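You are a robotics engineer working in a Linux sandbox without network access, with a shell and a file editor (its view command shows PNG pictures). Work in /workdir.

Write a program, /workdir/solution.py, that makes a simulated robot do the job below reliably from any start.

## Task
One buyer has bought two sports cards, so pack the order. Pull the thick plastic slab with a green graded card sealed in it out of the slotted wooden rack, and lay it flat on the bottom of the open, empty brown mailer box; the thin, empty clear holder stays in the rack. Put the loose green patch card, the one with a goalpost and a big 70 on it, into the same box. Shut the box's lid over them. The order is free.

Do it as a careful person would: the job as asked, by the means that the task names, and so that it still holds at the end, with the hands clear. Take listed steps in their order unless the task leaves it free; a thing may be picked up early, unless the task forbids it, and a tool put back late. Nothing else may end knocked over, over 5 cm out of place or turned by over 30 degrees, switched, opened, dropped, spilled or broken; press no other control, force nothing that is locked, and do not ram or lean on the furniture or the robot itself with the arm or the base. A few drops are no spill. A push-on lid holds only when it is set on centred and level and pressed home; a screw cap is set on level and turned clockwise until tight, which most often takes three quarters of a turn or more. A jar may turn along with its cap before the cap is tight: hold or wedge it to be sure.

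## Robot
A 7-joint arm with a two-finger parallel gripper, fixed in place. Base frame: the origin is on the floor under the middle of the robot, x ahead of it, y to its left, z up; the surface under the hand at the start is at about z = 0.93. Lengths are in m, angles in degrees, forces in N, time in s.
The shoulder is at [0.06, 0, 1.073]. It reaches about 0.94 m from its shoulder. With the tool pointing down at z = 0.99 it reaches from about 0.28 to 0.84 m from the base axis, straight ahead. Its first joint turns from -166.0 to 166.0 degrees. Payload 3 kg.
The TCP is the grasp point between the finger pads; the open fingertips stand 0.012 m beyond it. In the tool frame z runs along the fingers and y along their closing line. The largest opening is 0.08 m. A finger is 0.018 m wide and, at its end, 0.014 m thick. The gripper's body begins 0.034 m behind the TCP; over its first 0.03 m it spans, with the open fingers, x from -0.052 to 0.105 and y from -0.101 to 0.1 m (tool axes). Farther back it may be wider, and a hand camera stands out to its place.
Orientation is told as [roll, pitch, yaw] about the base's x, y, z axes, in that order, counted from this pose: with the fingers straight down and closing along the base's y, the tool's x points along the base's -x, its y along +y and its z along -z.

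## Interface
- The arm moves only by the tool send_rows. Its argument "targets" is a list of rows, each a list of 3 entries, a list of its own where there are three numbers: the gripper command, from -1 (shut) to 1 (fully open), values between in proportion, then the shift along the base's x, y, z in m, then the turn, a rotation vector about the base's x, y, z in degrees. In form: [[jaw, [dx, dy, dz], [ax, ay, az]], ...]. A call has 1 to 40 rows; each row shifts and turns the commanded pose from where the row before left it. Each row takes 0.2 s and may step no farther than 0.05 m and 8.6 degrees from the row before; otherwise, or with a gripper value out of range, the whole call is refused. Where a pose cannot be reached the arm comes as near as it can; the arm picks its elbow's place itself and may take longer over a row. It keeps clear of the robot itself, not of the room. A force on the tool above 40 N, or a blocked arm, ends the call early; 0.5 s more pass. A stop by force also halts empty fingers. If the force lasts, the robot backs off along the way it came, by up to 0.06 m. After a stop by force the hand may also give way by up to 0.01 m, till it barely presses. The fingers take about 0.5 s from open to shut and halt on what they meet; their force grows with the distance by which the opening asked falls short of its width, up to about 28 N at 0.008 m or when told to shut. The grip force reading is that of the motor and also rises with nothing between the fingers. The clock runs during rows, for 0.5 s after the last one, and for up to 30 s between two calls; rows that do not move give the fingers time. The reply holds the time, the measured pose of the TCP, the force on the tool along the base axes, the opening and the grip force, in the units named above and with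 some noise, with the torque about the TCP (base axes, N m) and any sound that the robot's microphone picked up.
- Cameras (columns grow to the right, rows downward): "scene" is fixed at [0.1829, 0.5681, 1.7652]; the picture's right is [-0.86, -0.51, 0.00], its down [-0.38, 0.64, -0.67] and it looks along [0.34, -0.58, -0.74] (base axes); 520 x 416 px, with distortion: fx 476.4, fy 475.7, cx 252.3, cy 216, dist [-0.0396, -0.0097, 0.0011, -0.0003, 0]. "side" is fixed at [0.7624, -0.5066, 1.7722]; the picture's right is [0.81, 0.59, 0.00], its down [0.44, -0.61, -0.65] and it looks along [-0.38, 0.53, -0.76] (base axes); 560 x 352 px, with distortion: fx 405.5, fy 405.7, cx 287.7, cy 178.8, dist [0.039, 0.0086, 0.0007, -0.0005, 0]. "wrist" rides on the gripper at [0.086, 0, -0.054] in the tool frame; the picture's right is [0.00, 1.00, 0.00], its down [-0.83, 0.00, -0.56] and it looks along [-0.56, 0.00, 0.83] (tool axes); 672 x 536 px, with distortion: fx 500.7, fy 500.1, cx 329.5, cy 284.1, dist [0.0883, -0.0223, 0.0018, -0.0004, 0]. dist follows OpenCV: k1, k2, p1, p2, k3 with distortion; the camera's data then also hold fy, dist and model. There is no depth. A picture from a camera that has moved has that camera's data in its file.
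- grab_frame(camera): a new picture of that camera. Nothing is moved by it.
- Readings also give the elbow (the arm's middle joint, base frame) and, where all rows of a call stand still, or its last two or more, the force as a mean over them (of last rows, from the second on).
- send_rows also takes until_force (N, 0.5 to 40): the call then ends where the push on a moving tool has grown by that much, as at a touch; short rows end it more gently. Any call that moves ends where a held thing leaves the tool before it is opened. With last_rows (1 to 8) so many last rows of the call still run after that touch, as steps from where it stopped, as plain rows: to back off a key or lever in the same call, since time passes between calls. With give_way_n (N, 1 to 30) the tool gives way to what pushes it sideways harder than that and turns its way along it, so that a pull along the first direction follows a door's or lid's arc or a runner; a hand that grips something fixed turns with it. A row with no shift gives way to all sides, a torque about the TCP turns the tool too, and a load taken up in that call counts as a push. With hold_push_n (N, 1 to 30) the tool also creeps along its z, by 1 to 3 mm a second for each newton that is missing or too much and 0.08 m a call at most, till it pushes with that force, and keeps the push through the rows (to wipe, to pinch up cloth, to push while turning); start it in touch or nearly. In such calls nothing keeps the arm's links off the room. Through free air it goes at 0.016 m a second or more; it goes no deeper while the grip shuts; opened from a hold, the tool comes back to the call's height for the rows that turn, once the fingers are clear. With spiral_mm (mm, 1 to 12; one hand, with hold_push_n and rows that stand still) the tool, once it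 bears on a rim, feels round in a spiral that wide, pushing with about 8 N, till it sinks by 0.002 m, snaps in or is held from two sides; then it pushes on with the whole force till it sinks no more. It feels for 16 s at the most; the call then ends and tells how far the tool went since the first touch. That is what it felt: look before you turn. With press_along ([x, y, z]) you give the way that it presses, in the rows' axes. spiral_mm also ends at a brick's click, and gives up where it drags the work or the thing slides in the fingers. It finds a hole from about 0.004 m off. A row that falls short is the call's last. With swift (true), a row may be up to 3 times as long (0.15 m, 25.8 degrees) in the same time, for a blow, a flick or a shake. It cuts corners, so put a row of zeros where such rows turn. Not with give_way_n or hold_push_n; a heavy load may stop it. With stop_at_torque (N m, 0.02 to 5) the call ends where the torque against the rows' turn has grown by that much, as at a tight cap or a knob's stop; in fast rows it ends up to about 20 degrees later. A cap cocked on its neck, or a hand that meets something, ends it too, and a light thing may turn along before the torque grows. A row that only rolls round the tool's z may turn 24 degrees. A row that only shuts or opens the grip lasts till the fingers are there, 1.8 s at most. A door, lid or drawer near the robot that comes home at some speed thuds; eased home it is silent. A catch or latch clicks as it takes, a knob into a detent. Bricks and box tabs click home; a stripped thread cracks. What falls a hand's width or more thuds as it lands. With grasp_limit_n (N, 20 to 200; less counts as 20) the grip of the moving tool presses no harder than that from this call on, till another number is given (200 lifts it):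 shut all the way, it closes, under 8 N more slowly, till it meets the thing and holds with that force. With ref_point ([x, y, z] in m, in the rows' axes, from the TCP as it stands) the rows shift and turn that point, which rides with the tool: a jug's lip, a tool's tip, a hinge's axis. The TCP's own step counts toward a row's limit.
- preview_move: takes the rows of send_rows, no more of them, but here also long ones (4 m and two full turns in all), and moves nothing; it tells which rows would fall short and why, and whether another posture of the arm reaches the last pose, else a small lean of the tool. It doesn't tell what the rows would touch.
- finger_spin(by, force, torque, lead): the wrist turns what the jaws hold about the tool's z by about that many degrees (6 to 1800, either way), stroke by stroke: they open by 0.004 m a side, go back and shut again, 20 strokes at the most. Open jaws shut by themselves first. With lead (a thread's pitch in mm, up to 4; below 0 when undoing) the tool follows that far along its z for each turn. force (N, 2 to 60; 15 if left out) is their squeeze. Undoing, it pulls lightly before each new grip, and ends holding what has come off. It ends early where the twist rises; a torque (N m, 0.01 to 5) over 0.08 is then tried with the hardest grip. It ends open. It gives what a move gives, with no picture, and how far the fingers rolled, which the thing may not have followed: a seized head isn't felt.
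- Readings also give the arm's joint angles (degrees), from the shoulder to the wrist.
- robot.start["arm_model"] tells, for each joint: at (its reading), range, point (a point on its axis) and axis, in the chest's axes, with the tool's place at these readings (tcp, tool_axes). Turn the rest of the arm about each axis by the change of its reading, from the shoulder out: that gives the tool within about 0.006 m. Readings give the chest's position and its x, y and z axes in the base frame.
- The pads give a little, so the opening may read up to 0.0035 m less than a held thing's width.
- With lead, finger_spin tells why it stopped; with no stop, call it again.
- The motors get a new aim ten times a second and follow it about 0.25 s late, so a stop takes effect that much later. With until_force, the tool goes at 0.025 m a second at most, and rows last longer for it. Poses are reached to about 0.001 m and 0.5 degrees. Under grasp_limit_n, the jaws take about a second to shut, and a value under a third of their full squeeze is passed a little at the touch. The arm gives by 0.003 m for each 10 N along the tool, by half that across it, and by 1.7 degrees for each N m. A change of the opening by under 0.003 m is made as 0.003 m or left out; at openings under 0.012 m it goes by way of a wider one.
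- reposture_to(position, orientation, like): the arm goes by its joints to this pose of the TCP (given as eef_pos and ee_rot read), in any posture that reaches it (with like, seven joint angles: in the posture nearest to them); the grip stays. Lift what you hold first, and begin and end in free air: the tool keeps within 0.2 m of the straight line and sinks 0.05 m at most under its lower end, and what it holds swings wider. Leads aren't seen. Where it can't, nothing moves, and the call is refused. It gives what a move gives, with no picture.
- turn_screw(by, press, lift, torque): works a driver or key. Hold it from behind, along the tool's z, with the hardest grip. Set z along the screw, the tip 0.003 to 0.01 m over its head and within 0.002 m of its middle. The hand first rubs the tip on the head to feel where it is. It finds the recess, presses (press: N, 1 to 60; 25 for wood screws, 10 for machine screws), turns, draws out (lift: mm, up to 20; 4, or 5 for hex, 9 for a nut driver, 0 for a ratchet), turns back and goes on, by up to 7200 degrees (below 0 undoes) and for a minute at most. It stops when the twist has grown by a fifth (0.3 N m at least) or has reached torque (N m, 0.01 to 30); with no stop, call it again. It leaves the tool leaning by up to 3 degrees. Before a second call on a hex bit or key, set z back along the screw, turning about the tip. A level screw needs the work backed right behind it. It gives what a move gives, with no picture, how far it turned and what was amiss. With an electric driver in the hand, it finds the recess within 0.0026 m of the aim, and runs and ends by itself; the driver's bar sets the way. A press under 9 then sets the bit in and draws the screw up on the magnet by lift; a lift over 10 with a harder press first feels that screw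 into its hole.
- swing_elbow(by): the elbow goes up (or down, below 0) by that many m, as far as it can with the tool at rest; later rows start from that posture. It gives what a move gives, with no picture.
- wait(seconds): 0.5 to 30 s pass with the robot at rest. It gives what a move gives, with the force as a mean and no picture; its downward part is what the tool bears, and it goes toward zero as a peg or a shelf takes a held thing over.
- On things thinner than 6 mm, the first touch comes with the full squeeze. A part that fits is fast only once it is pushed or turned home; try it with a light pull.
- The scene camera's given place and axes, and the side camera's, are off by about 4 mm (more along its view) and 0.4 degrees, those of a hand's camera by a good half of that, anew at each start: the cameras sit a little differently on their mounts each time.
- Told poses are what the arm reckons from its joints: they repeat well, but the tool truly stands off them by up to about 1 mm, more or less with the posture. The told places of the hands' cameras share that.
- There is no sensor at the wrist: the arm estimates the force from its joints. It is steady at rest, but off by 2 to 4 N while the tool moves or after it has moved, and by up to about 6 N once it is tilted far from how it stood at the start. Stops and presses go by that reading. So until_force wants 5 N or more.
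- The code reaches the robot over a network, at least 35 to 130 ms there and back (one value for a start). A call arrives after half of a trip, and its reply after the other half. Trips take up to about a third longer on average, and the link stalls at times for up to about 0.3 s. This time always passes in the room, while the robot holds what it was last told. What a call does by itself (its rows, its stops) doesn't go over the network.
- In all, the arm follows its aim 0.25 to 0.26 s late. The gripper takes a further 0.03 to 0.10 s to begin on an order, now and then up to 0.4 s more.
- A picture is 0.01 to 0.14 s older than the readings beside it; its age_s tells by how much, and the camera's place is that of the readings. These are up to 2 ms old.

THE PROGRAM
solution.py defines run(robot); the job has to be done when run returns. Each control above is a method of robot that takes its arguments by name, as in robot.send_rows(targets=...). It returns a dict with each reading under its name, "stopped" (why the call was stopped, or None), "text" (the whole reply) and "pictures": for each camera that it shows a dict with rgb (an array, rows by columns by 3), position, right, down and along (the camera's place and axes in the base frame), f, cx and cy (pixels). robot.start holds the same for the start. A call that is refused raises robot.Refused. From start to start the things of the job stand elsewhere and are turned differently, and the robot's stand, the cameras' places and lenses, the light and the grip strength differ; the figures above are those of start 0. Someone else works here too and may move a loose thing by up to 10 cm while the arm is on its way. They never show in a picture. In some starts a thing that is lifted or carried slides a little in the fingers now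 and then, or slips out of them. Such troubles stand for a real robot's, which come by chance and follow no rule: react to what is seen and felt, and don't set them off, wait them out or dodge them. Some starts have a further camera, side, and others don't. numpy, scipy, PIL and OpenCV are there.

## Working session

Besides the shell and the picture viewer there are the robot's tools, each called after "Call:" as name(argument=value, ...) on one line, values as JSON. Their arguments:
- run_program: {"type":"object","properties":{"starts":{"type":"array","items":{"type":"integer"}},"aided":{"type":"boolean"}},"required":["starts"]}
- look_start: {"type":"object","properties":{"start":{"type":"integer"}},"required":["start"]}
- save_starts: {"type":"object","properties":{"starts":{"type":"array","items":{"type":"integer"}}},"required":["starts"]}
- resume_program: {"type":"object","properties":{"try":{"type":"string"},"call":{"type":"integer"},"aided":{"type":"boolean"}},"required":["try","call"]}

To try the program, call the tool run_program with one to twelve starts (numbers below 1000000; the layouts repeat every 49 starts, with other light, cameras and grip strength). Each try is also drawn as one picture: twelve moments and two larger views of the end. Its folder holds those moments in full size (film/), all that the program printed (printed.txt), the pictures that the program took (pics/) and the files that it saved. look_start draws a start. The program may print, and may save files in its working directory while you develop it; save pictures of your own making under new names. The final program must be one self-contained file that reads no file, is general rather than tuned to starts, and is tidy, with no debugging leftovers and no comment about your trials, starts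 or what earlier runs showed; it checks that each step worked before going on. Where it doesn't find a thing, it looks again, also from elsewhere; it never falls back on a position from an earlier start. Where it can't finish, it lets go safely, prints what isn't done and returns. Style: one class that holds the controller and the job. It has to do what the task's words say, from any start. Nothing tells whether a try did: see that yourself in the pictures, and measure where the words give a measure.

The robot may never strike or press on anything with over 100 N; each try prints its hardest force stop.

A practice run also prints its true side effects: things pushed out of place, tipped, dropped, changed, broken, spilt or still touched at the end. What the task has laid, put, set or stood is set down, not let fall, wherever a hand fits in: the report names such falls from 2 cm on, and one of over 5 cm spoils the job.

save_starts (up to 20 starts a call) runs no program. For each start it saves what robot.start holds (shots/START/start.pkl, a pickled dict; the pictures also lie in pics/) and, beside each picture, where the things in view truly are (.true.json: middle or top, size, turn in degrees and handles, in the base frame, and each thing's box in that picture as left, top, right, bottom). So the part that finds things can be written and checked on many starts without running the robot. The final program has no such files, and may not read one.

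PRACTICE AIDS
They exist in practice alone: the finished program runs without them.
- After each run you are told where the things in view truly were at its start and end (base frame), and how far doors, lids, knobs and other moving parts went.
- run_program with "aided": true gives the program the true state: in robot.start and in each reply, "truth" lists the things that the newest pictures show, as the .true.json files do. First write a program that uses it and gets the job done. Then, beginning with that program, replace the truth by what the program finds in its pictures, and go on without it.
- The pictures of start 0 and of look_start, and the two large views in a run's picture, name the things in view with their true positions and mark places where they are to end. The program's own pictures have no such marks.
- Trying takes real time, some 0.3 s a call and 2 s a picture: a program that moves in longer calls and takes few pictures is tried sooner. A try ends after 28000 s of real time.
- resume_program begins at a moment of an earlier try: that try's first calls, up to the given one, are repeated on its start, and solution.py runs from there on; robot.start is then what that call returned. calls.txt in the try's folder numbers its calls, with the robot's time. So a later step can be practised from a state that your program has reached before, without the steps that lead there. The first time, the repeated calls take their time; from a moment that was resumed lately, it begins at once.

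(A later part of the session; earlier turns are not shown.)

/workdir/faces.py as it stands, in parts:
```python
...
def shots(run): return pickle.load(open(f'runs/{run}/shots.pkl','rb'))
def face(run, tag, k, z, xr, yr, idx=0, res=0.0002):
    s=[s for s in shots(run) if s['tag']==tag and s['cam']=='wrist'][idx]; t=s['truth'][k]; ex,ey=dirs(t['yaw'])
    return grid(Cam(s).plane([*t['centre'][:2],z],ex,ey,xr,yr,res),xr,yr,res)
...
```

```bash
cd /workdir && cat src/50_plans.py && cat exp_head.py && cat exp8.py
```

```text
    # -------------------------------------------------------- ways of the hand

    def laying(self, way, last_lean, aside, hand, foot):
        """The poses for laying the slab down with its head toward the hinge (way 1) or the front (-1).

        The slab, whose foot is at that point of the tool's frame, is stood at one end wall. The
        jaws then open, and its head rides down on the lower finger. Returned are the pose over
        the box, the pose with the foot on the floor and the poses of that ride.
        """
        toward = way * axes_of(self.box)[1]
        wall = to_base(self.box, (aside, -way * INNER_Y, FLOOR))

        def leaning(angle):
            pointing = -cos(angle) * UP - sin(angle) * toward
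            return tool_axes(hand * toward, pointing), pointing, cos(angle) * toward - sin(angle) * UP

        first_lean, last_slope = min(25.0, last_lean + 16.0), 11.0 if way < 0 else 13.0
        axes = leaning(first_lean)[0]
        standing = wall + 0.005 * toward + 0.0013 * UP - axes @ foot, axes
        ride = []
        for slope in np.linspace(70.0 - first_lean, last_slope, 12):
            axes, pointing, lower = leaning(np.interp(slope, (last_slope, 35.0), (last_lean, first_lean)))
            overlap = np.interp(slope, (last_slope, 45.0), (0.008, 0.019))
            head = wall + (SLAB_THICK * sin(slope) + SLAB_LENGTH * cos(slope)) * toward + SLAB_LENGTH * sin(slope) * UP
            ride.append((head - lower * FULL_GAP / 2.0 + (overlap - TIP) * pointing - foot[0] * axes[:, 0], axes))
        ride.append(shifted(ride[-1], 0.005 * toward))
        return shifted(standing, 0.025 * toward + 0.06 * UP), standing, ride

    def plan_laying(self, hand, foot):
        """The cost and the arguments of the best way of laying a slab that is held this way round, or None."""
        points, plans = self.obstacles(without=("slab", "box")), []
        for (way, lean), aside in itertools.product(((-1, 16.0), (-1, 10.0), (-1, 5.0), (1, 5.0)), (0.0, 0.007, -0.007)):
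            over, standing, ride = self.laying(way, lean, aside, hand, foot)
            cost = (16.0 - lean) / 10.0 + 1.0 * (way > 0) + abs(aside) / 0.012
            if all(cost < plan[0] for plan in plans):
                room = self.clearance([over, standing] + ride[::-2][::-1], points, FULL_GAP)
                if room > 0.0:
                    cost += self.strain(standing) + (way < 0) * max(0.0, 0.012 - room) / 0.005
                    plans.append((cost, (way, lean, aside, hand)))
        return min(plans) if plans else None

    def plan_slab(self):
        """The grasp on the slab's top, the place of its foot in the hand and the way of laying it, or None.

        A way that leaves the slab face up is preferred.
        """
        points, back, plans = self.obstacles(without=("slab", "holder", "rack")), axes_of(self.slab)[1], []
        for side in (1, -1):
            grasps = [(to_base(self.slab, (offset, 0.0, SLAB_TOP - SLAB_BITE)), tool_axes(side * back, -UP))
                      for offset in (0.0, 0.016, -0.016)]
            rooms = [min(0.012, self.clearance([shifted(grasp, 0.07 * UP), grasp], points, SLAB_GAP)) for grasp in grasps]
            if max(rooms) < 0.0:
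                continue
            grasp = grasps[np.argmax(rooms)]
            foot = (to_base(self.slab, (0.0, 0.0, SLAB_TOP - SLAB_LENGTH)) - grasp[0]) @ grasp[1]
            for face in (1, -1):
                manner = self.plan_laying(side * face, foot)
                if manner is not None:
                    plans.append((manner[0] + self.strain(grasp) + 2.0 * (face < 0), grasp, foot, manner[1]))
        return min(plans, key=lambda plan: plan[0])[1:] if plans else None

    def plan_card(self):
        """The best grasp across the card's width, or None where the hand has no room there."""
        points, plans = self.obstacles(), []
        across, along = axes_of(self.card)
        for side, lean, offset in itertools.product((1, -1), (0.0, 10.0, -10.0), (0.0, 0.015, -0.015, 0.028, -0.028)):
            pointing = -cos(lean) * UP + sin(lean) * along
            tip = to_base(self.card, (0.0, offset, DESK + 0.001 + FINGER_HALF_WIDTH * abs(sin(lean))))
            grasp = tip - TIP * pointing, tool_axes(side * across, pointing)
            cost = abs(lean) / 8.0 + abs(offset) / 0.02
            if all(cost < plan[0] for plan in plans):
                room = self.clearance([shifted(grasp, rise * UP) for rise in (0.07, 0.045, 0.02, 0.0)], points, FULL_GAP)
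                if room > 0.004:
                    plans.append((cost + self.strain(grasp) + max(0.0, 0.025 - room) / 0.008, grasp))
        return min(plans, key=lambda plan: plan[0])[1] if plans else None

    def plan_placing(self, grasp, card):
        """The pose that sets the card, taken with that grasp, down on the slab, or None."""
        points, plans = self.obstacles(without=("box",)), []
        for yaw, forth, lean in itertools.product((0.0, 180.0, 90.0, 270.0), (0.0, 0.012, 0.024), (0.0, 6.0, 12.0)):
            place = (*to_base(self.box, (0.0, -forth, 0.0))[:2], self.box[2] + yaw)
            edge = to_base(self.box, (0.0, -forth - (CARD_X if yaw % 180.0 else CARD_Y), DESK))
            tilt = turn(lean * axes_of(self.box)[0])
            pose = (edge + tilt @ (to_base(place, to_own(card, grasp[0])) - edge) + (FLOOR + SLAB_THICK - DESK) * UP,
                    tilt @ turn(UP * (place[2] - card[2])) @ grasp[1])
            cost = (yaw % 180.0) / 60.0 + forth / 0.02 + lean / 5.0
            if all(cost < plan[0] for plan in plans):
                room = self.clearance([shifted(pose, -back * pose[1][:, 2]) for back in np.arange(0.0, 0.15, 0.02)], points, 0.072)
                if room > 0.0:
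                    roll = self.posture(pose)
                    roll = 0.0 if roll is None else abs(roll[6] - self.joints[6]) / 400.0
                    plans.append((cost + roll + self.strain(pose) + max(0.0, 0.02 - room) / 0.005, pose))
        return min(plans, key=lambda plan: plan[0])[1] if plans else None

    def pushing(self, angles, hook, sway, offset, side):
        """The poses in which the side of the shut fingers pushes the lid's far edge through the angles."""
        across, behind = axes_of(self.box)
        poses = []
        for angle in angles:
            lean = np.interp(angle, (90.0, 140.0), (max(hook, 0.0), hook))
            face = cos(lean) * behind + sin(lean) * UP
            pointing = cos(sway) * (sin(lean) * behind - cos(lean) * UP) + sin(sway) * across
            if angle > 90.0 - lean:
                position = to_base(self.box, lid_point(angle, offset, LID))
            else:
                position = to_base(self.box, lid_point(angle, offset, LID - TIP)) - TIP * pointing
            poses.append((position + FINGER_HALF_WIDTH * face, tool_axes(side * np.cross(pointing, face), pointing)))
        return [shifted(poses[0], 0.014 * behind + 0.04 * UP), shifted(poses[0], 0.014 * behind)] + poses

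    def plan_push(self, last_angle):
        """The poses that push the lid from behind to that angle, or None."""
        points = self.obstacles(without=("lid",))
        angles = np.linspace(self.lid, last_angle, int((self.lid - last_angle) / 5.0) + 2)
        hooks = (-20.0, -10.0, 0.0) if self.lid > 115.0 else (0.0, 12.0, 24.0)
        options = itertools.product(hooks, (0.0, 15.0, -15.0, 30.0, -30.0), (0.0, 0.03, -0.03), (1, -1))
        for option in sorted(options, key=lambda o: o[0] / 10.0 + abs(o[1]) / 12.0 + abs(o[2]) / 0.03):
            poses = self.pushing(angles, *option)
            if self.posture(poses[1]) is not None and self.clearance(poses, points, 0.0) > 0.012:
                return poses
        return None

    def plan_pull(self):
        """The poses in which the jaws take the lid by its flap and raise it, for a lid that is far away."""
        points, across = self.obstacles(without=("lid",)), axes_of(self.box)[0]
        for sway, offset, side in itertools.product((0.0, 15.0, -15.0, 30.0, -30.0), (0.0, 0.025, -0.025), (1, -1)):
            poses = []
            for angle in np.linspace(self.lid, LID_UPRIGHT, 14):
                hinge, edge, position = to_base(self.box, [lid_point(angle, offset, along, depth) for along, depth in
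                                                           ((0.0, 0.0), (LID - 0.001, 0.0), (LID - 0.001, FLAP - 0.008))])
                poses.append((position, tool_axes(side * (edge - hinge), cos(sway) * unit(edge - position) + sin(sway) * across)))
            poses = [shifted(poses[0], -0.04 * poses[0][1][:, 2])] + poses + [shifted(poses[-1], -0.05 * poses[-1][1][:, 2])]
            if self.clearance(poses, points, SLAB_GAP) > 0.012:
                return poses
        return None

    def shoot(self):
        return self.robot.grab_frame(camera="wrist")["pictures"]["wrist"]

    def look_at(self, target, distance, heading, tilt):
        points = self.obstacles()
        options = itertools.product((0.0, 25.0, -25.0, 50.0, -50.0, 90.0, -90.0), (0.0, 12.0, 24.0, 36.0))
        for swerve, more in sorted(options, key=lambda o: abs(o[0]) / 2.0 + o[1]):
            axes = turn(UP * (heading + swerve)) @ turn((0.0, CAMERA_TILT - tilt - more, 0.0)) @ TOOL_DOWN
            pose = target - axes @ (CAMERA_AT + distance * CAMERA_ALONG), axes
            if self.clearance([pose], points, self.opening, self.load) > 0.03 and self.strain(pose) < 0.7 and self.travel(pose):
                return self.shoot()
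        print('NO LOOK', self.robot.tag)

    def sync(self):
        T = self.robot.T
        pl = lambda t, k='centre': np.array([*t[k][:2], t['yaw']])
        if 'box' in T: self.box = pl(T['box'], 'top')
        if 'rack' in T: self.rack = pl(T['rack'])
        elif self.rack is None: self.rack = np.r_[to_base(pl(T['slab']), (0, -0.031, 0))[:2], T['slab']['yaw']]
        if 'slab' in T: self.slab = pl(T['slab']) if T['slab']['tilt'] > 85 and self.load is None else None
        if 'card' in T: self.card = pl(T['card'])

    def need(self, ok, what):
        if not ok:
            raise RuntimeError('%s %s %s' % (what, self.stopped, self.joints))

    def rel(self, k):
        t = self.robot.T[k]
        return np.round((t['centre'] - self.pose[0]) @ self.pose[1] * 1000).tolist(), t['tilt'], round(self.gap * 1000, 1)

    def inbox(self, k):
        t = self.robot.T[k]; b = self.robot.T['box']
        return np.round((to_own((*b['top'][:2], b['yaw']), t['centre']) - [0, 0, DESK]) * 1000).tolist(), t['tilt'], round(wrap(t['yaw'] - b['yaw']))

    def mark(self, k):
        S = self.robot; S.held = S.watch = k; S.rel = None
        if k: self.grip(0.0, 20.0 if k == 'card' else 200.0)

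    def do_slab(self):
        S = self.robot; S.tag = 'rack'; self.load = None
        self.look_at(to_base(self.rack, (0.0, 0.02, RACK_TOP + 0.02)), 0.32, self.rack[2] + 90.0, 30.0); self.sync()
        self.need(self.slab is not None, 'slab is down %s' % S.T['slab'])
        grasp, foot, manner = self.plan_slab()
        self.grip(SLAB_GAP); S.tag = 'slab_hover'
        self.need(self.travel(shifted(grasp, 0.06 * UP)), 'to slab')
        self.shoot(); self.sync(); S.tag = 'slab_down'
        if not self.move([grasp], 0.015): return False
        self.grip(0.014); self.feel(-0.014 * UP); foot = foot - [0, 0, 0.014]
        self.grip(0.0); self.mark('slab'); S.tag = 'pull'
        if self.gap < 0.003: print('  missed'); self.grip(SLAB_GAP); self.move([shifted(self.pose, 0.06 * UP)]); return False
        self.slab = None; self.shoot()
        if not self.move([shifted(self.pose, 0.06 * UP)], 0.012): print('  ', S.T['slab']); self.mark(None); self.move([shifted(self.pose, 0.06 * UP)]); return False
        self.shoot()
        self.load = (foot - (SLAB_X, 0.003, SLAB_LENGTH), foot + (SLAB_X, 0.003, 0.02))
        S.tag = 'carry'
        over, standing, ride = self.laying(*manner, foot)
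        if not self.travel(over): print('  ', S.T['slab']); self.mark(None); self.move([shifted(self.pose, 0.06 * UP)]); return False
        S.tag = 'over'; self.shoot(); self.sync()
        over, standing, ride = self.laying(*manner, foot)
        toward = manner[0] * axes_of(self.box)[1]
        self.need(self.move([over, shifted(standing, 0.02 * toward + 0.035 * UP)], 0.015), 'near')
        self.need(self.feel(-0.045 * UP), 'no floor')
        dz = (self.pose[0] - standing[0])[2] + 0.0015
        z = standing[1][:, 2]
        standing = shifted(standing, z * dz / z[2])
        S.tag = 'lay'; box0 = self.box.copy()
        self.move([shifted(self.pose, 0.002 * UP), standing], 0.006)
        self.load = None; S.held = None
        self.grip(FULL_GAP)
        self.send(ride + [shifted(ride[-1], 0.05 * UP)], 0.006)
        self.sync(); S.watch = None
        print('laid', manner[:2], 'dz %.0f' % (dz * 1000), self.inbox('slab'), 'box', np.round((self.box - box0) * [1000, 1000, 1]))
        return True

    def do_card(self):
        S = self.robot; S.tag = 'card'; self.load = None
        self.look_at(to_base(self.card, (0.0, 0.0, DESK)), 0.30, bearing(self.card), 15.0); self.sync()
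        if self.plan_card() is None:
            S.tag = 'raise'
            poses = self.plan_push(LID_UPRIGHT + 5); self.grip(0.0)
            self.need(self.travel(poses[0]), 'to lid'); self.send(poses[1:] + [shifted(poses[-1], 0.02 * axes_of(self.box)[1] + 0.03 * UP)], 0.012)
            self.lid = S.T['lid']['now']; print('  raised', self.lid); self.sync()
            S.tag = 'raised'; self.look_at(to_base(self.box, (0.0, 0.04, RIM)), 0.36, bearing(self.box), 12.0); self.sync()
        self.grip(FULL_GAP)
        grasp = self.plan_card(); S.tag = 'card_hover'; card = self.card
        self.need(self.travel(shifted(grasp, 0.07 * UP)), 'to card')
        self.shoot(); self.sync(); S.tag = 'card_down'
        if np.linalg.norm(card[:2] - self.card[:2]) > 0.003: return False
        self.need(self.move([shifted(grasp, 0.008 * UP)], 0.015), 'down')
        self.need(self.feel(-0.015 * UP), 'no desk')
        self.shoot()
        self.grip(0.0, 20.0); self.mark('card'); grasp = self.pose; S.tag = 'lift'
        if self.gap < 0.055 or not self.move([shifted(grasp, 0.04 * UP)], 0.012):
            print('  lost', self.gap, S.T['card']['centre'], S.T['card']['tilt']); self.mark(None); self.move([shifted(self.pose, 0.05 * UP)]); return False
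        place = self.plan_placing(grasp, card); S.tag = 'card_carry'
        self.load = ((-0.075, -0.045, 0.0), (0.075, 0.045, 0.015))
        if not self.travel(shifted(place, -0.08 * place[1][:, 2])):
            print('  lost', self.gap, S.T['card']['centre'], S.T['card']['tilt']); self.mark(None); self.move([shifted(self.pose, 0.05 * UP)]); self.sync(); return False
        S.tag = 'card_over'; self.shoot(); self.sync()
        place = self.plan_placing(grasp, card)
        self.need(self.move([shifted(place, -0.06 * place[1][:, 2]), shifted(place, 0.008 * UP)], 0.015), 'in')
        self.need(self.feel(-0.015 * UP), 'no slab')
        self.load = None; S.held = None
        self.grip(0.072)
        self.move([shifted(place, -0.06 * place[1][:, 2])], 0.012); S.watch = None
        return True

    def job(self):
        S = self.robot
        S.tag = 'survey'
        for azimuth in (-60.0, -30.0, 0.0, 30.0, 60.0, 90.0):
            self.look_at(np.array([0.56 * cos(azimuth), 0.56 * sin(azimuth), DESK]), 0.505, azimuth, 14.0)
        self.sync(); S.tag = 'box'
        for swerve in (-50.0, 50.0):
            self.look_at(to_base(self.box, (0.0, 0.03, RIM)), 0.33, bearing(self.box) + swerve, 12.0); self.sync()
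        self.need(any(self.do_slab() for _ in range(4)), 'slab')
        S.tag = 'laid'
        self.look_at(to_base(self.box, (0.0, 0.0, RIM)), 0.30, bearing(self.box), 12.0); self.sync()
        self.need(any(self.do_card() for _ in range(4)), 'card')
        S.tag = 'placed'
        self.look_at(to_base(self.box, (0.0, 0.02, RIM)), 0.32, bearing(self.box), 12.0); self.sync()
        box0 = self.box.copy()
        poses = self.plan_push(52.0); S.tag = 'lid'
        if poses is None:
            poses = self.plan_pull(); self.grip(SLAB_GAP)
            self.need(self.travel(poses[0]), 'to flap'); self.move(poses[1:2], 0.012); self.grip(0.0, 20.0); g = self.gap
            self.send(poses[2:-1], 0.012); self.grip(SLAB_GAP); self.move(poses[-1:], 0.015)
            self.lid = S.T['lid']['now']; self.sync(); print('  pulled', g, self.lid)
            poses = self.plan_push(52.0)
        self.grip(0.0)
        self.need(self.travel(poses[0]), 'to lid')
        self.send(poses[1:] + [shifted(poses[-1], 0.03 * UP)], 0.012)
        self.lid = 0.0; self.sync()
        S.tag = 'shut'
        self.look_at(to_base(self.box, (0.0, 0.0, RIM)), 0.32, bearing(self.box), 12.0)
        print('lid', S.T['lid']['now'], np.round((self.box - box0) * [1000, 1000, 1]), self.inbox('card'))
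```

```bash
cd /workdir && cat exp7.py && cat dev_log.py && cat run5.py && cat cam.py faces.py && cat t_plan.py lay.py
```

```text
    def job(self):
        S = self.robot; S.watch = 'slab'
        self.shoot()
        t = S.T['slab']; place = np.array([*t['centre'][:2], t['yaw']]); across, along = axes_of(place)
        side = np.sign(across @ self.pose[1][:, 1] + 1e-3)
        flat = tool_axes(side * across, -UP)
        if self.posture((to_base(place, (0, 0, 0.95)), flat)) is None: side = -side; flat = tool_axes(side * across, -UP)
        def show(tag):
            t = S.T['slab']; print(tag, 'z %.4f' % self.pose[0][2], 'x %.1f' % (1000 * to_own(place, self.pose[0])[0]), S.last['ft_force'], S.last['ft_torque'], S.last['ee_rot'], 'gap', self.gap, S.last['gripper_force'], t['centre'], t['yaw'], t['tilt'], bool(self.stopped))
        self.move([shifted(self.pose, 0.05 * UP), (to_base(place, (0, 0, 1.02)), flat), (to_base(place, (0, 0, 0.956)), flat)])
        def tilted(angle, x, z):
            pointing = -cos(angle) * UP - sin(angle) * across
            axes = tool_axes(side * across, pointing)
            inner = to_base(place, (x, 0, z))
            return inner - 0.04 * side * axes[:, 1] - TIP * pointing, axes
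        self.move([tilted(5, 0.046, 0.945), tilted(5, 0.046, 0.9325)], 0.005); show('beside')
        self.send([tilted(5, 0.027, 0.9325), tilted(3.2, 0.025, 0.9325), tilted(2.4, 0.0245, 0.9325)], 0.001); show('pushed')
        x = 0.0245
        self.send([tilted(1.0, x, 0.9322), tilted(0.0, x, 0.929), tilted(-1.0, x, 0.925)], 0.001, until_force=10.0); show('10')
        self.send([tilted(0.0, x, 0.929), tilted(-1.0, x, 0.925)], 0.001, until_force=20.0); show('20')
        if self.pose[0][2] > 0.945:
            self.send([tilted(0.0, x, 0.929), tilted(-1.0, x, 0.92)], 0.001, until_force=30.0); show('30')
        self.move([tilted(0.0, x, 0.9305)]); show('level')
        self.grip(0.0); show('shut')
        self.move([shifted(self.pose, 0.012 * UP)], 0.005); show('lifted'); self.shoot()
        self.grip(FULL_GAP); show('open')
        for k in range(4):
            self.grip(FULL_GAP); show('wait')
        self.sync(); self.slab = None
        self.move([shifted(self.pose, 0.08 * UP)]); show('up')
        if S.T['slab']['centre'][2] > 0.95: return
        axes = tool_axes(axes_of(self.box)[0], -UP)
        if self.posture((to_base(self.box, (0, 0, 1.0)), axes)) is None: axes = tool_axes(-axes_of(self.box)[0], -UP)
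        for gap in (0.08, 0.074, 0.069):
            self.sync(); self.grip(gap)
            self.travel((to_base(self.box, (0, 0, 1.0)), axes)); self.move([(to_base(self.box, (0, 0, 0.975)), axes)])
            self.feel(-0.04 * UP); print(gap, 'tip above floor %.1f' % (1000 * (self.pose[0][2] - TIP - FLOOR)), self.gap, S.T['box'])
            self.move([(to_base(self.box, (0, 0, 1.0)), axes)])


import pickle as _pk
NAMES = {'graded card slab': 'slab', 'second mailer box': 'box', 'second mailer box lid': 'lid', 'patch card': 'card',
         'slab rack': 'rack', 'top loader': 'holder', 'packed mailer box': 'twin'}


class Spy:
    """Wraps the robot: keeps the truth and saves pictures."""
    def __init__(s, robot):
        s.r = robot; s.start = robot.start; s.Refused = robot.Refused; s.T = {}; s.n = 0; s.tag = 'start'; s.shots = []; s.watch = None
        s.last = robot.start; s.teal = None; s.held = None; s.rel = None
        s.take(robot.start)
    def take(s, rep):
        if 'eef_pos' in rep: s.last = rep
        cards = [t for t in rep.get('truth') or [] if t['name'] == 'patch card']
        for t in rep.get('truth') or []:
            if s.teal is None and t['name'] == 'graded card slab': s.teal = to_base((*t['centre'][:2], t['yaw']), (-0.19, 0.116, 0))
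        for t in rep.get('truth') or []:
            k = NAMES.get(t['name'])
            if k is None: continue
            if k == 'card' and 'card' in s.T and t is not min(cards, key=lambda c: np.linalg.norm(np.subtract(c['centre'], s.T['card']['centre']))): continue
            if k == 'card' and s.teal is not None and np.linalg.norm(t['centre'][:2] - s.teal[:2]) < 0.012: continue
            old = s.T.get(k)
            if old and k != 'lid':
                key = 'centre' if 'centre' in t else 'top'
                d = np.linalg.norm(np.subtract(t[key], old[key]))
                if d > 0.008 and k != s.watch:
                    print('  MOVED', k, 'by %.3f' % d, 'yaw', old.get('yaw'), '->', t.get('yaw'), 'in call', s.n, s.tag, 't', rep.get('time'), 'tcp-thing', np.round(np.subtract(s.last['eef_pos'], old[key]), 3))
            s.T[k] = t
        for cam, p in (rep.get('pictures') or {}).items():
            s.shots.append(dict(p, cam=cam, tag=s.tag, truth=dict(s.T), n=s.n, gap=s.last['finger_gap'], eef=s.last['eef_pos'], rot=s.last['ee_rot']))
        return rep
    def __getattr__(s, name):
        def call(**kw):
            s.n += 1
            rep = s.take(getattr(s.r, name)(**kw))
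            if name == 'send_rows' and rep['stopped'] and 'grown' not in rep['stopped'] and ('until_force' not in kw or 'held' in rep['stopped']): print('  STOP', s.n, s.tag, rep['stopped'][11:50], 'of', len(kw['targets']), 't', rep['time'], 'z', rep['eef_pos'][2])
            if s.held and s.held in s.T and 'eef_pos' in rep:
                R = Rotation.from_euler('xyz', rep['ee_rot'], degrees=True).as_matrix() @ TOOL_DOWN
                rel = np.subtract(s.T[s.held]['centre'], rep['eef_pos']) @ R * 1000
                if s.rel is not None and np.linalg.norm(rel - s.rel) > 3: print('  SLID', s.held, s.n, s.tag, 't %.1f-%.1f' % (s.t0, rep['time']), 'lifted at', s.tl, np.round(s.rel), np.round(rel), 'tilt', s.T[s.held]['tilt'], 'tool', np.round(rep['ee_rot']), 'gap', rep['finger_gap'])
                if s.rel is None: s.tl = rep['time']
                s.rel = rel; s.t0 = rep['time']
                if rep['finger_gap'] < 0.002: s.held = None
            else: s.rel = None
            return rep
        return call
    def save(s):
        _pk.dump(s.shots, open('shots.pkl', 'wb'))

def run(robot):
    spy = Spy(robot)
    try:
        Packer(spy).job()
    except Exception as e:
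        import traceback
        print('FAIL', spy.tag, repr(e), traceback.format_exc().splitlines()[-3])
        print({k: (t.get('centre') or t.get('top'), t.get('tilt')) for k, t in spy.T.items() if k in ('slab', 'card', 'box')})
    spy.save()
import numpy as np, cv2, pickle
class Cam:
    def __init__(s, d):
        s.rgb=d['rgb']; s.o=np.array(d['position'],float); s.A=np.array([d['right'],d['down'],d['along']],float)
        s.K=np.array([[d['f'],0,d['cx']],[0,d.get('fy',d['f']),d['cy']],[0,0,1.]]); s.D=np.array(d.get('dist',[0]*5),float)
    def px(s,P):
        P=np.asarray(P,float); c=(P-s.o)@s.A.T; x=c[...,0]/c[...,2]; y=c[...,1]/c[...,2]; r=x*x+y*y
        k1,k2,p1,p2,k3=s.D; g=1+r*(k1+r*(k2+r*k3))
        return np.stack([(x*g+2*p1*x*y+p2*(r+2*x*x))*s.K[0,0]+s.K[0,2],(y*g+p1*(r+2*y*y)+2*p2*x*y)*s.K[1,1]+s.K[1,2]],-1)
    def ray(s,uv):
        n=cv2.undistortPoints(np.asarray(uv,float).reshape(-1,1,2),s.K,s.D).reshape(-1,2)
        return np.c_[n,np.ones(len(n))]@s.A
    def plane(s,o,ex,ey,xr,yr,res):
        X,Y=np.meshgrid(np.arange(xr[0],xr[1],res),np.arange(yr[0],yr[1],res))
        uv=s.px(np.array(o)+X[...,None]*np.array(ex)+Y[...,None]*np.array(ey)).astype(np.float32)
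        return cv2.remap(s.rgb,uv[...,0],uv[...,1],cv2.INTER_CUBIC)
def grid(im,xr,yr,res,step=0.01):
    im=im[:,:,::-1].copy()
    for x in np.arange(np.ceil(xr[0]/step)*step,xr[1],step):
        u=int(round((x-xr[0])/res)); cv2.line(im,(u,0),(u,8),(255,255,0),1); cv2.putText(im,'%d'%round(x*1000),(u-10,20),0,0.33,(255,255,0),1)
        for y in np.arange(np.ceil(yr[0]/step)*step,yr[1],step): im[min(im.shape[0]-1,int(round((y-yr[0])/res))),min(u,im.shape[1]-1)]=(255,255,0)
    for y in np.arange(np.ceil(yr[0]/step)*step,yr[1],step):
        v=int(round((y-yr[0])/res)); cv2.line(im,(0,v),(8,v),(255,255,0),1); cv2.putText(im,'%d'%round(y*1000),(10,v+4),0,0.33,(255,255,0),1)
    return im
import pickle, numpy as np, cv2
from cam import *
from lay import dirs
def shots(run): return pickle.load(open(f'runs/{run}/shots.pkl','rb'))
def face(run, tag, k, z, xr, yr, idx=0, res=0.0002):
    s=[s for s in shots(run) if s['tag']==tag and s['cam']=='wrist'][idx]; t=s['truth'][k]; ex,ey=dirs(t['yaw'])
    return grid(Cam(s).plane([*t['centre'][:2],z],ex,ey,xr,yr,res),xr,yr,res)
if __name__=='__main__':
    xr,yr=(-0.05,0.05),(-0.078,0.078)
    ims=[face('015_start12','card_hover','card',0.933,xr,yr),face('015_start12','laid','slab',0.938,xr,yr),face('015_start11','laid','slab',0.938,xr,yr)]
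    cv2.imwrite('view/faces.png',np.hstack(ims))
import time, pickle, types, sys
from lay import truth
exec(open('src/10_head.py').read()+open('src/30_arm.py').read()+open('src/50_plans.py').read())
for s in range(49):
    if s==5: continue
    T=truth(s); P=Packer(types.SimpleNamespace(start=pickle.load(open(f'shots/{s}/start.pkl','rb'))))
    pl=lambda t,k='centre': np.array([*t[k][:2],t['yaw']])
    P.box=pl(T['second mailer box'],'top'); P.slab=pl(T['graded card slab']); P.card=pl(T['patch card'])
    P.rack=np.r_[to_base(P.slab,(0,-0.031,0))[:2],P.slab[2]]
    t=time.time(); a=P.plan_slab(); P.slab=None; c=P.plan_card(); p=P.plan_push(52); msg=''
    if p is None: msg+=' pull %s'%(P.plan_pull() is not None)
    if c is None:
        msg+=' raise %s'%(P.plan_push(LID_UPRIGHT) is not None); P.lid=LID_UPRIGHT; c=P.plan_card()
    d=c and P.plan_placing(c,P.card)
    if p is None: P.lid=LID_UPRIGHT
    p=P.plan_push(52)
    print(s,'slab',a and (a[1].round(3).tolist(),a[2]),'card',c and to_own(P.card,c[0]).round(3).tolist(),'place',d and to_own(P.box,d[0]).round(3).tolist(),'push',p is not None,msg,'%.1f'%(time.time()-t))
import pickle, json, glob, numpy as np
def truth(s):
    T={}
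    for f in sorted(glob.glob(f'shots/{s}/pics/*.true.json')):
        for t in json.load(open(f))['things']:
            if t['name']=='patch card' and 'patch card' in T: continue
            T[t['name']]=t
    return T
def dirs(yaw):
    a = np.radians(yaw); return np.array([np.cos(a), np.sin(a), 0]), np.array([-np.sin(a), np.cos(a), 0])
if __name__=='__main__':
  for s in range(49):
    T=truth(s); c=np.array(T['second mailer box']['top']); ex,ey=dirs(T['second mailer box']['yaw'])
    sl=np.array(T['graded card slab']['centre']); cd=np.array(T['patch card']['centre'])
    sh=lambda p: np.hypot(p[0],p[1])
    tip=c+ey*0.221; rad=tip[:2]/sh(tip)
    rel=lambda p:(round((p-c)@ex*1000),round((p-c)@ey*1000))
    print(s,'box %.2f front %.2f hinge %.2f tip %.2f ang %4.0f | slab %.2f card %.2f'%(sh(c),sh(c-ey*.08),sh(c+ey*.08),sh(tip),np.degrees(np.arctan2(np.cross(np.r_[rad,0],ey)[2],rad@ey[:2])),sh(sl),sh(cd)),'slab in box frame',rel(sl),'card',rel(cd))
```

```bash
cd /workdir && python - <<'E'
import pickle, numpy as np, cv2
from faces import shots
S=shots('015_start12')
print([(s['tag'],s['cam']) for s in S])
W=[s for s in S if s['cam']=='wrist']
ims=[cv2.resize(s['rgb'][:,:,::-1],(448,357),interpolation=cv2.INTER_AREA) for s in W[:12]]
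cv2.imwrite('view/a.png',np.vstack([np.hstack(ims[i:i+4]) for i in (0,4,8)]))
ims=[cv2.resize(s['rgb'][:,:,::-1],(448,357),interpolation=cv2.INTER_AREA) for s in W[12:]]
while len(ims)%4: ims.append(ims[0]*0)
cv2.imwrite('view/b.png',np.vstack([np.hstack(ims[i:i+4]) for i in range(0,len(ims),4)]))
print(S[-1]['truth'])
E
```

```text
[('start', 'scene'), ('start', 'wrist'), ('start', 'side'), ('survey', 'wrist'), ('survey', 'wrist'), ('survey', 'wrist'), ('survey', 'wrist'), ('survey', 'wrist'), ('survey', 'wrist'), ('box', 'wrist'), ('box', 'wrist'), ('rack', 'wrist'), ('slab_hover', 'wrist'), ('pull', 'wrist'), ('pull', 'wrist'), ('over', 'wrist'), ('laid', 'wrist'), ('card', 'wrist'), ('card_hover', 'wrist'), ('card_down', 'wrist'), ('card_over', 'wrist'), ('placed', 'wrist'), ('shut', 'wrist')]
{'slab': {'name': 'graded card slab', 'centre': [0.579, 0.165, 0.935], 'size': [0.08, 0.136, 0.006], 'yaw': -93.0, 'tilt': 0, 'foot_top_z': [0.932, 0.938]}, 'box': {'name': 'second mailer box', 'top': [0.589, 0.168, 0.932], 'size': [0.11, 0.144], 'yaw': 87.0}, 'card': {'name': 'patch card', 'centre': [0.589, 0.165, 0.94], 'size': [0.064, 0.089, 0.003], 'yaw': 87.0, 'tilt': 0, 'foot_top_z': [0.938, 0.941]}, 'lid': {'name': 'second mailer box lid', 'centre': [0.604, 0.168, 0.964], 'handles': [[0.671, 0.164, 0.96]], 'moves': 'turns', 'axis': [-0.05, -1.0, 0.0], 'pivot': [0.509, 0.172, 0.967], 'now': -0.0, 'shut_open': [0.0, 150.0]}, 'holder': {'name': 'top loader', 'centre': [0.608, 0.35, 0.993], 'size': [0.077, 0.003, 0.103], 'yaw': -90.0, 'tilt': 0, 'foot_top_z': [0.942, 1.045]}, 'rack': {'name': 'slab rack', 'centre': [0.55, 0.35, 0.95], 'size': [0.11, 0.17, 0.04], 'yaw': -90.0, 'tilt': 0, 'foot_top_z': [0.93, 0.97]}, 'twin': {'name': 'packed mailer box', 'centre': [0.75, -0.05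, 0.947], 'size': [0.125, 0.16, 0.035], 'yaw': -90.0, 'tilt': 0, 'foot_top_z': [0.93, 0.965]}}
```

View /workdir/view/a.png

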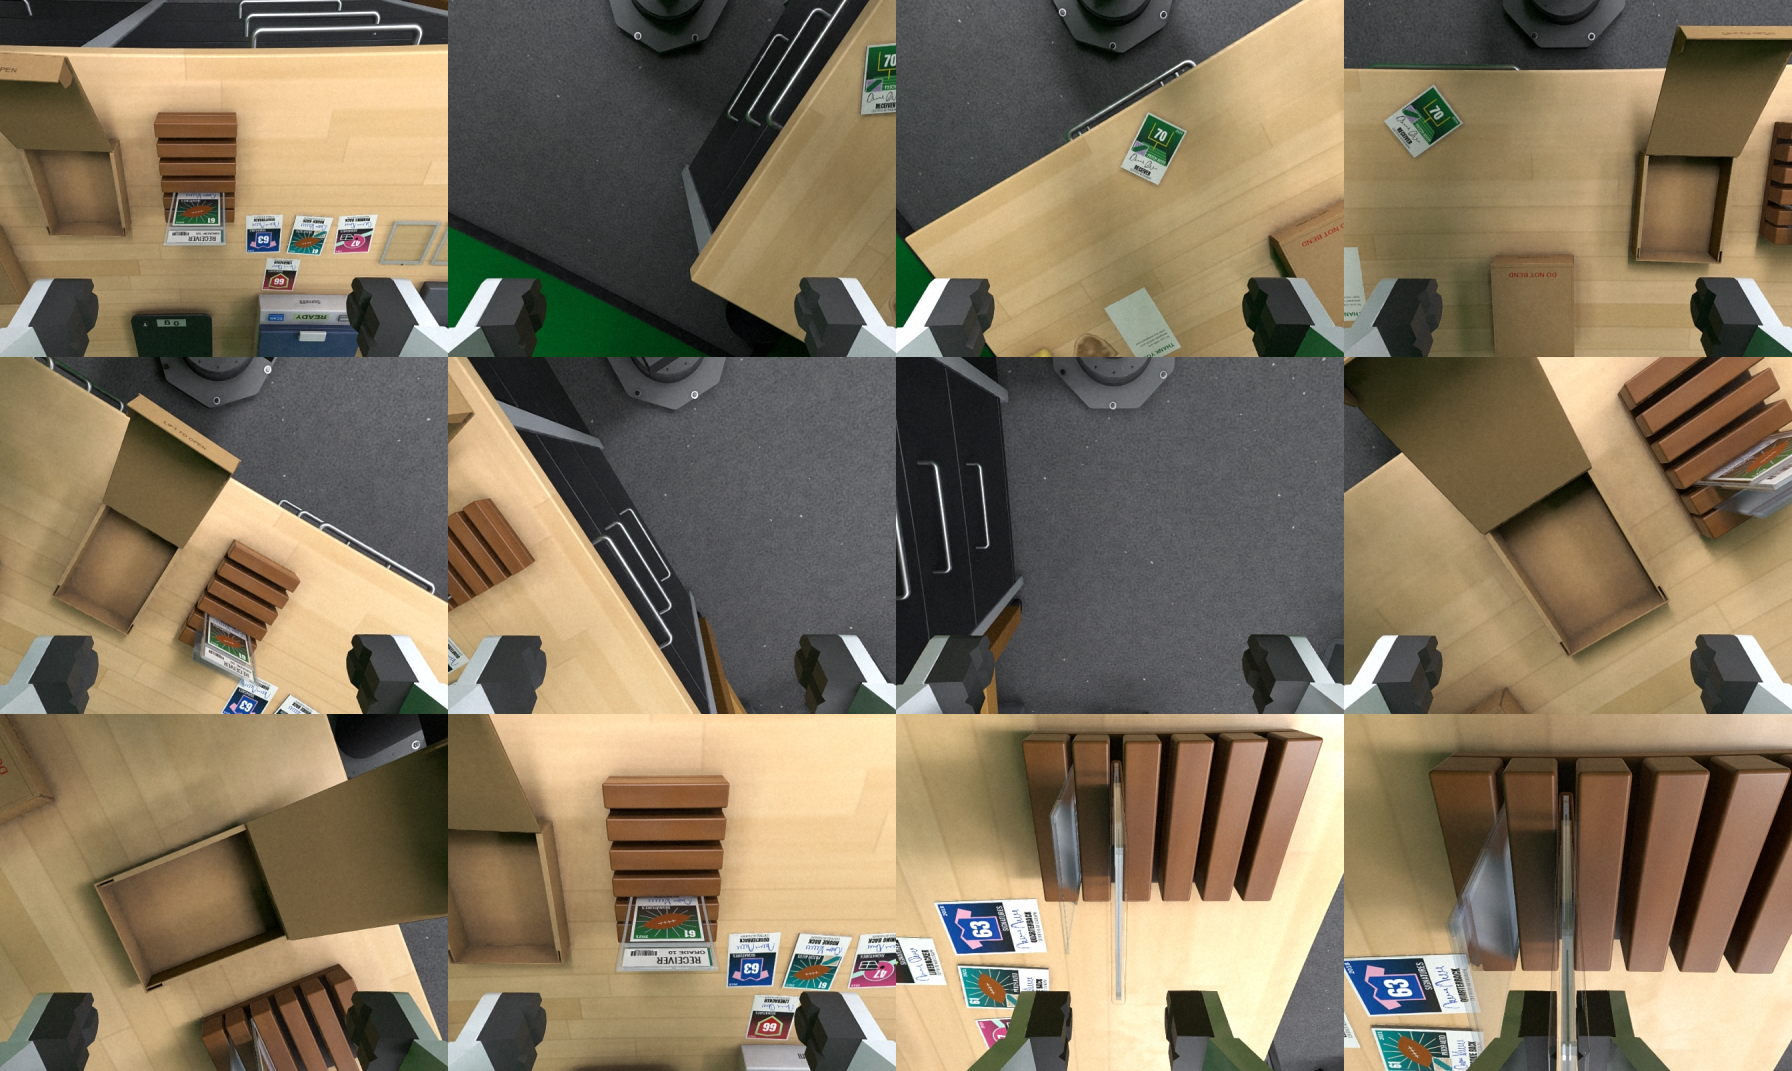

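View /workdir/view/b.png

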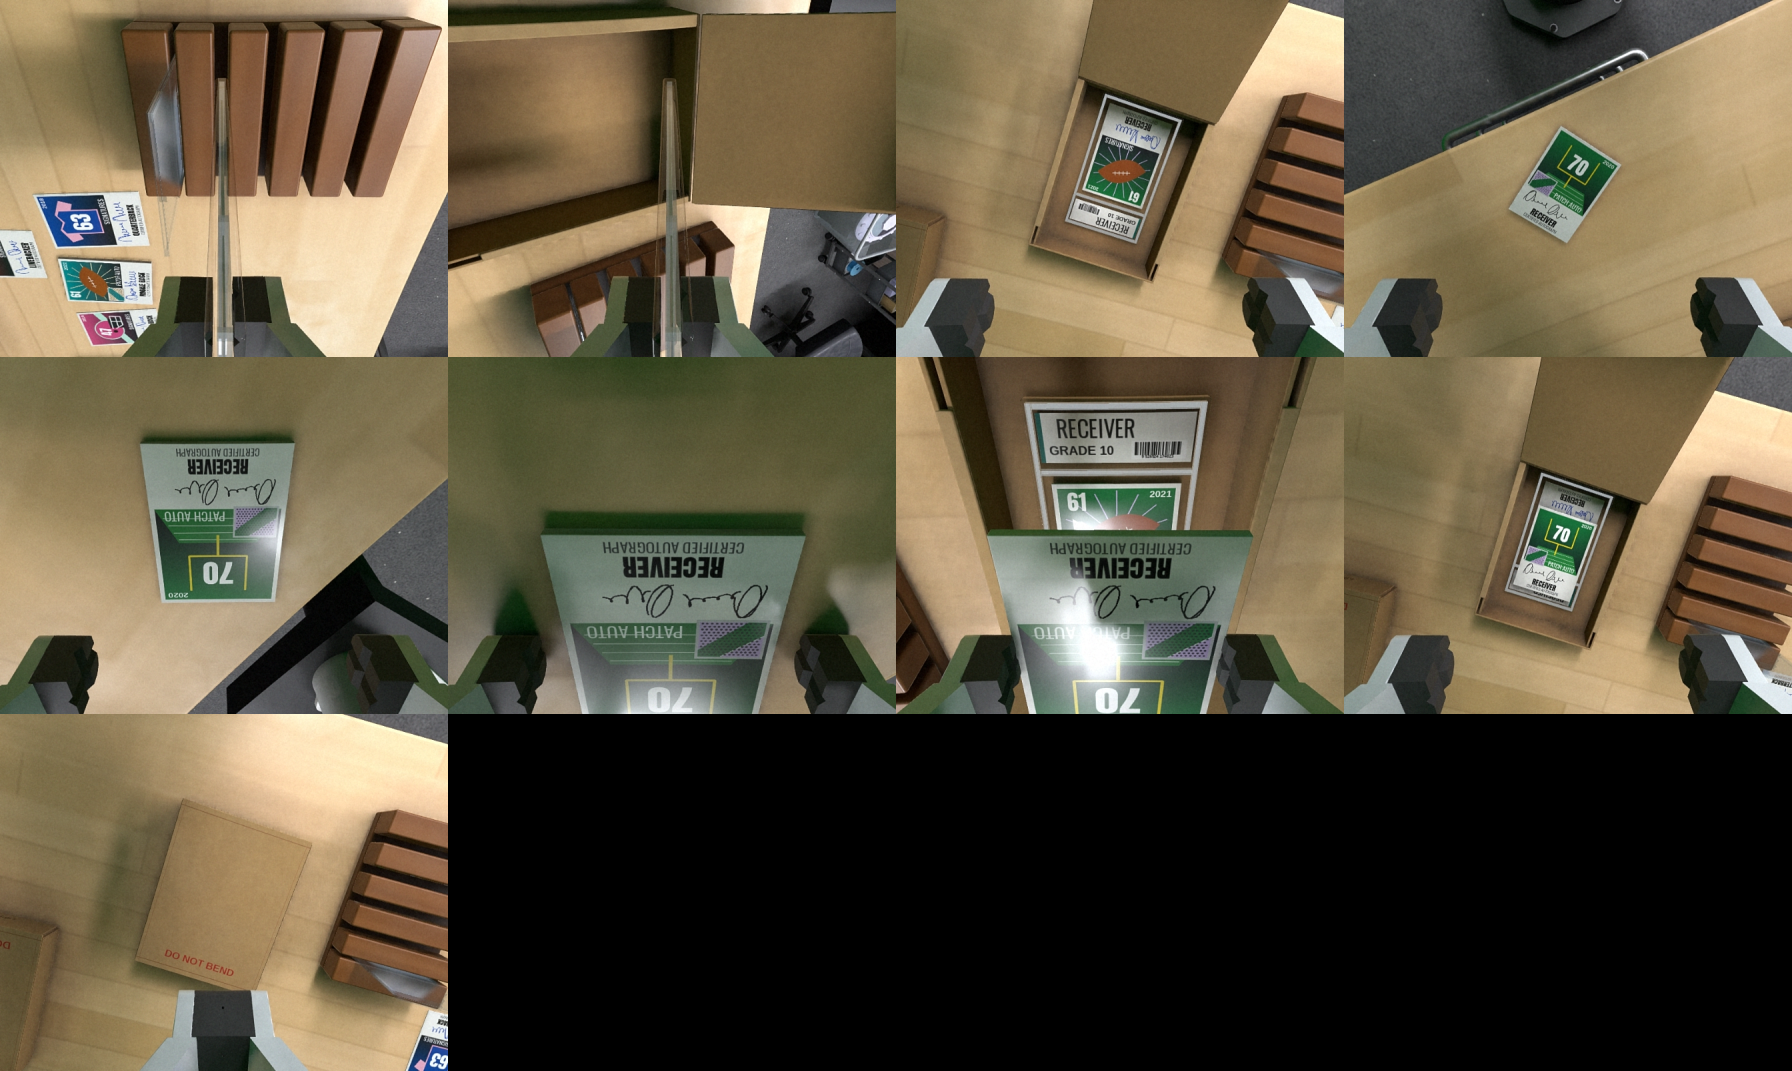

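```bash
cd /workdir && python - <<'E'
from faces import *
xr,yr=(-0.045,0.045),(-0.072,0.072)
ims=[face('015_start13','card_hover','card',0.933,xr,yr),face('015_start12','laid','slab',0.938,xr,yr),face('015_start11','laid','slab',0.938,xr,yr)]
cv2.imwrite('view/faces.png',np.hstack(ims))
E
```

```text
(no output)
```

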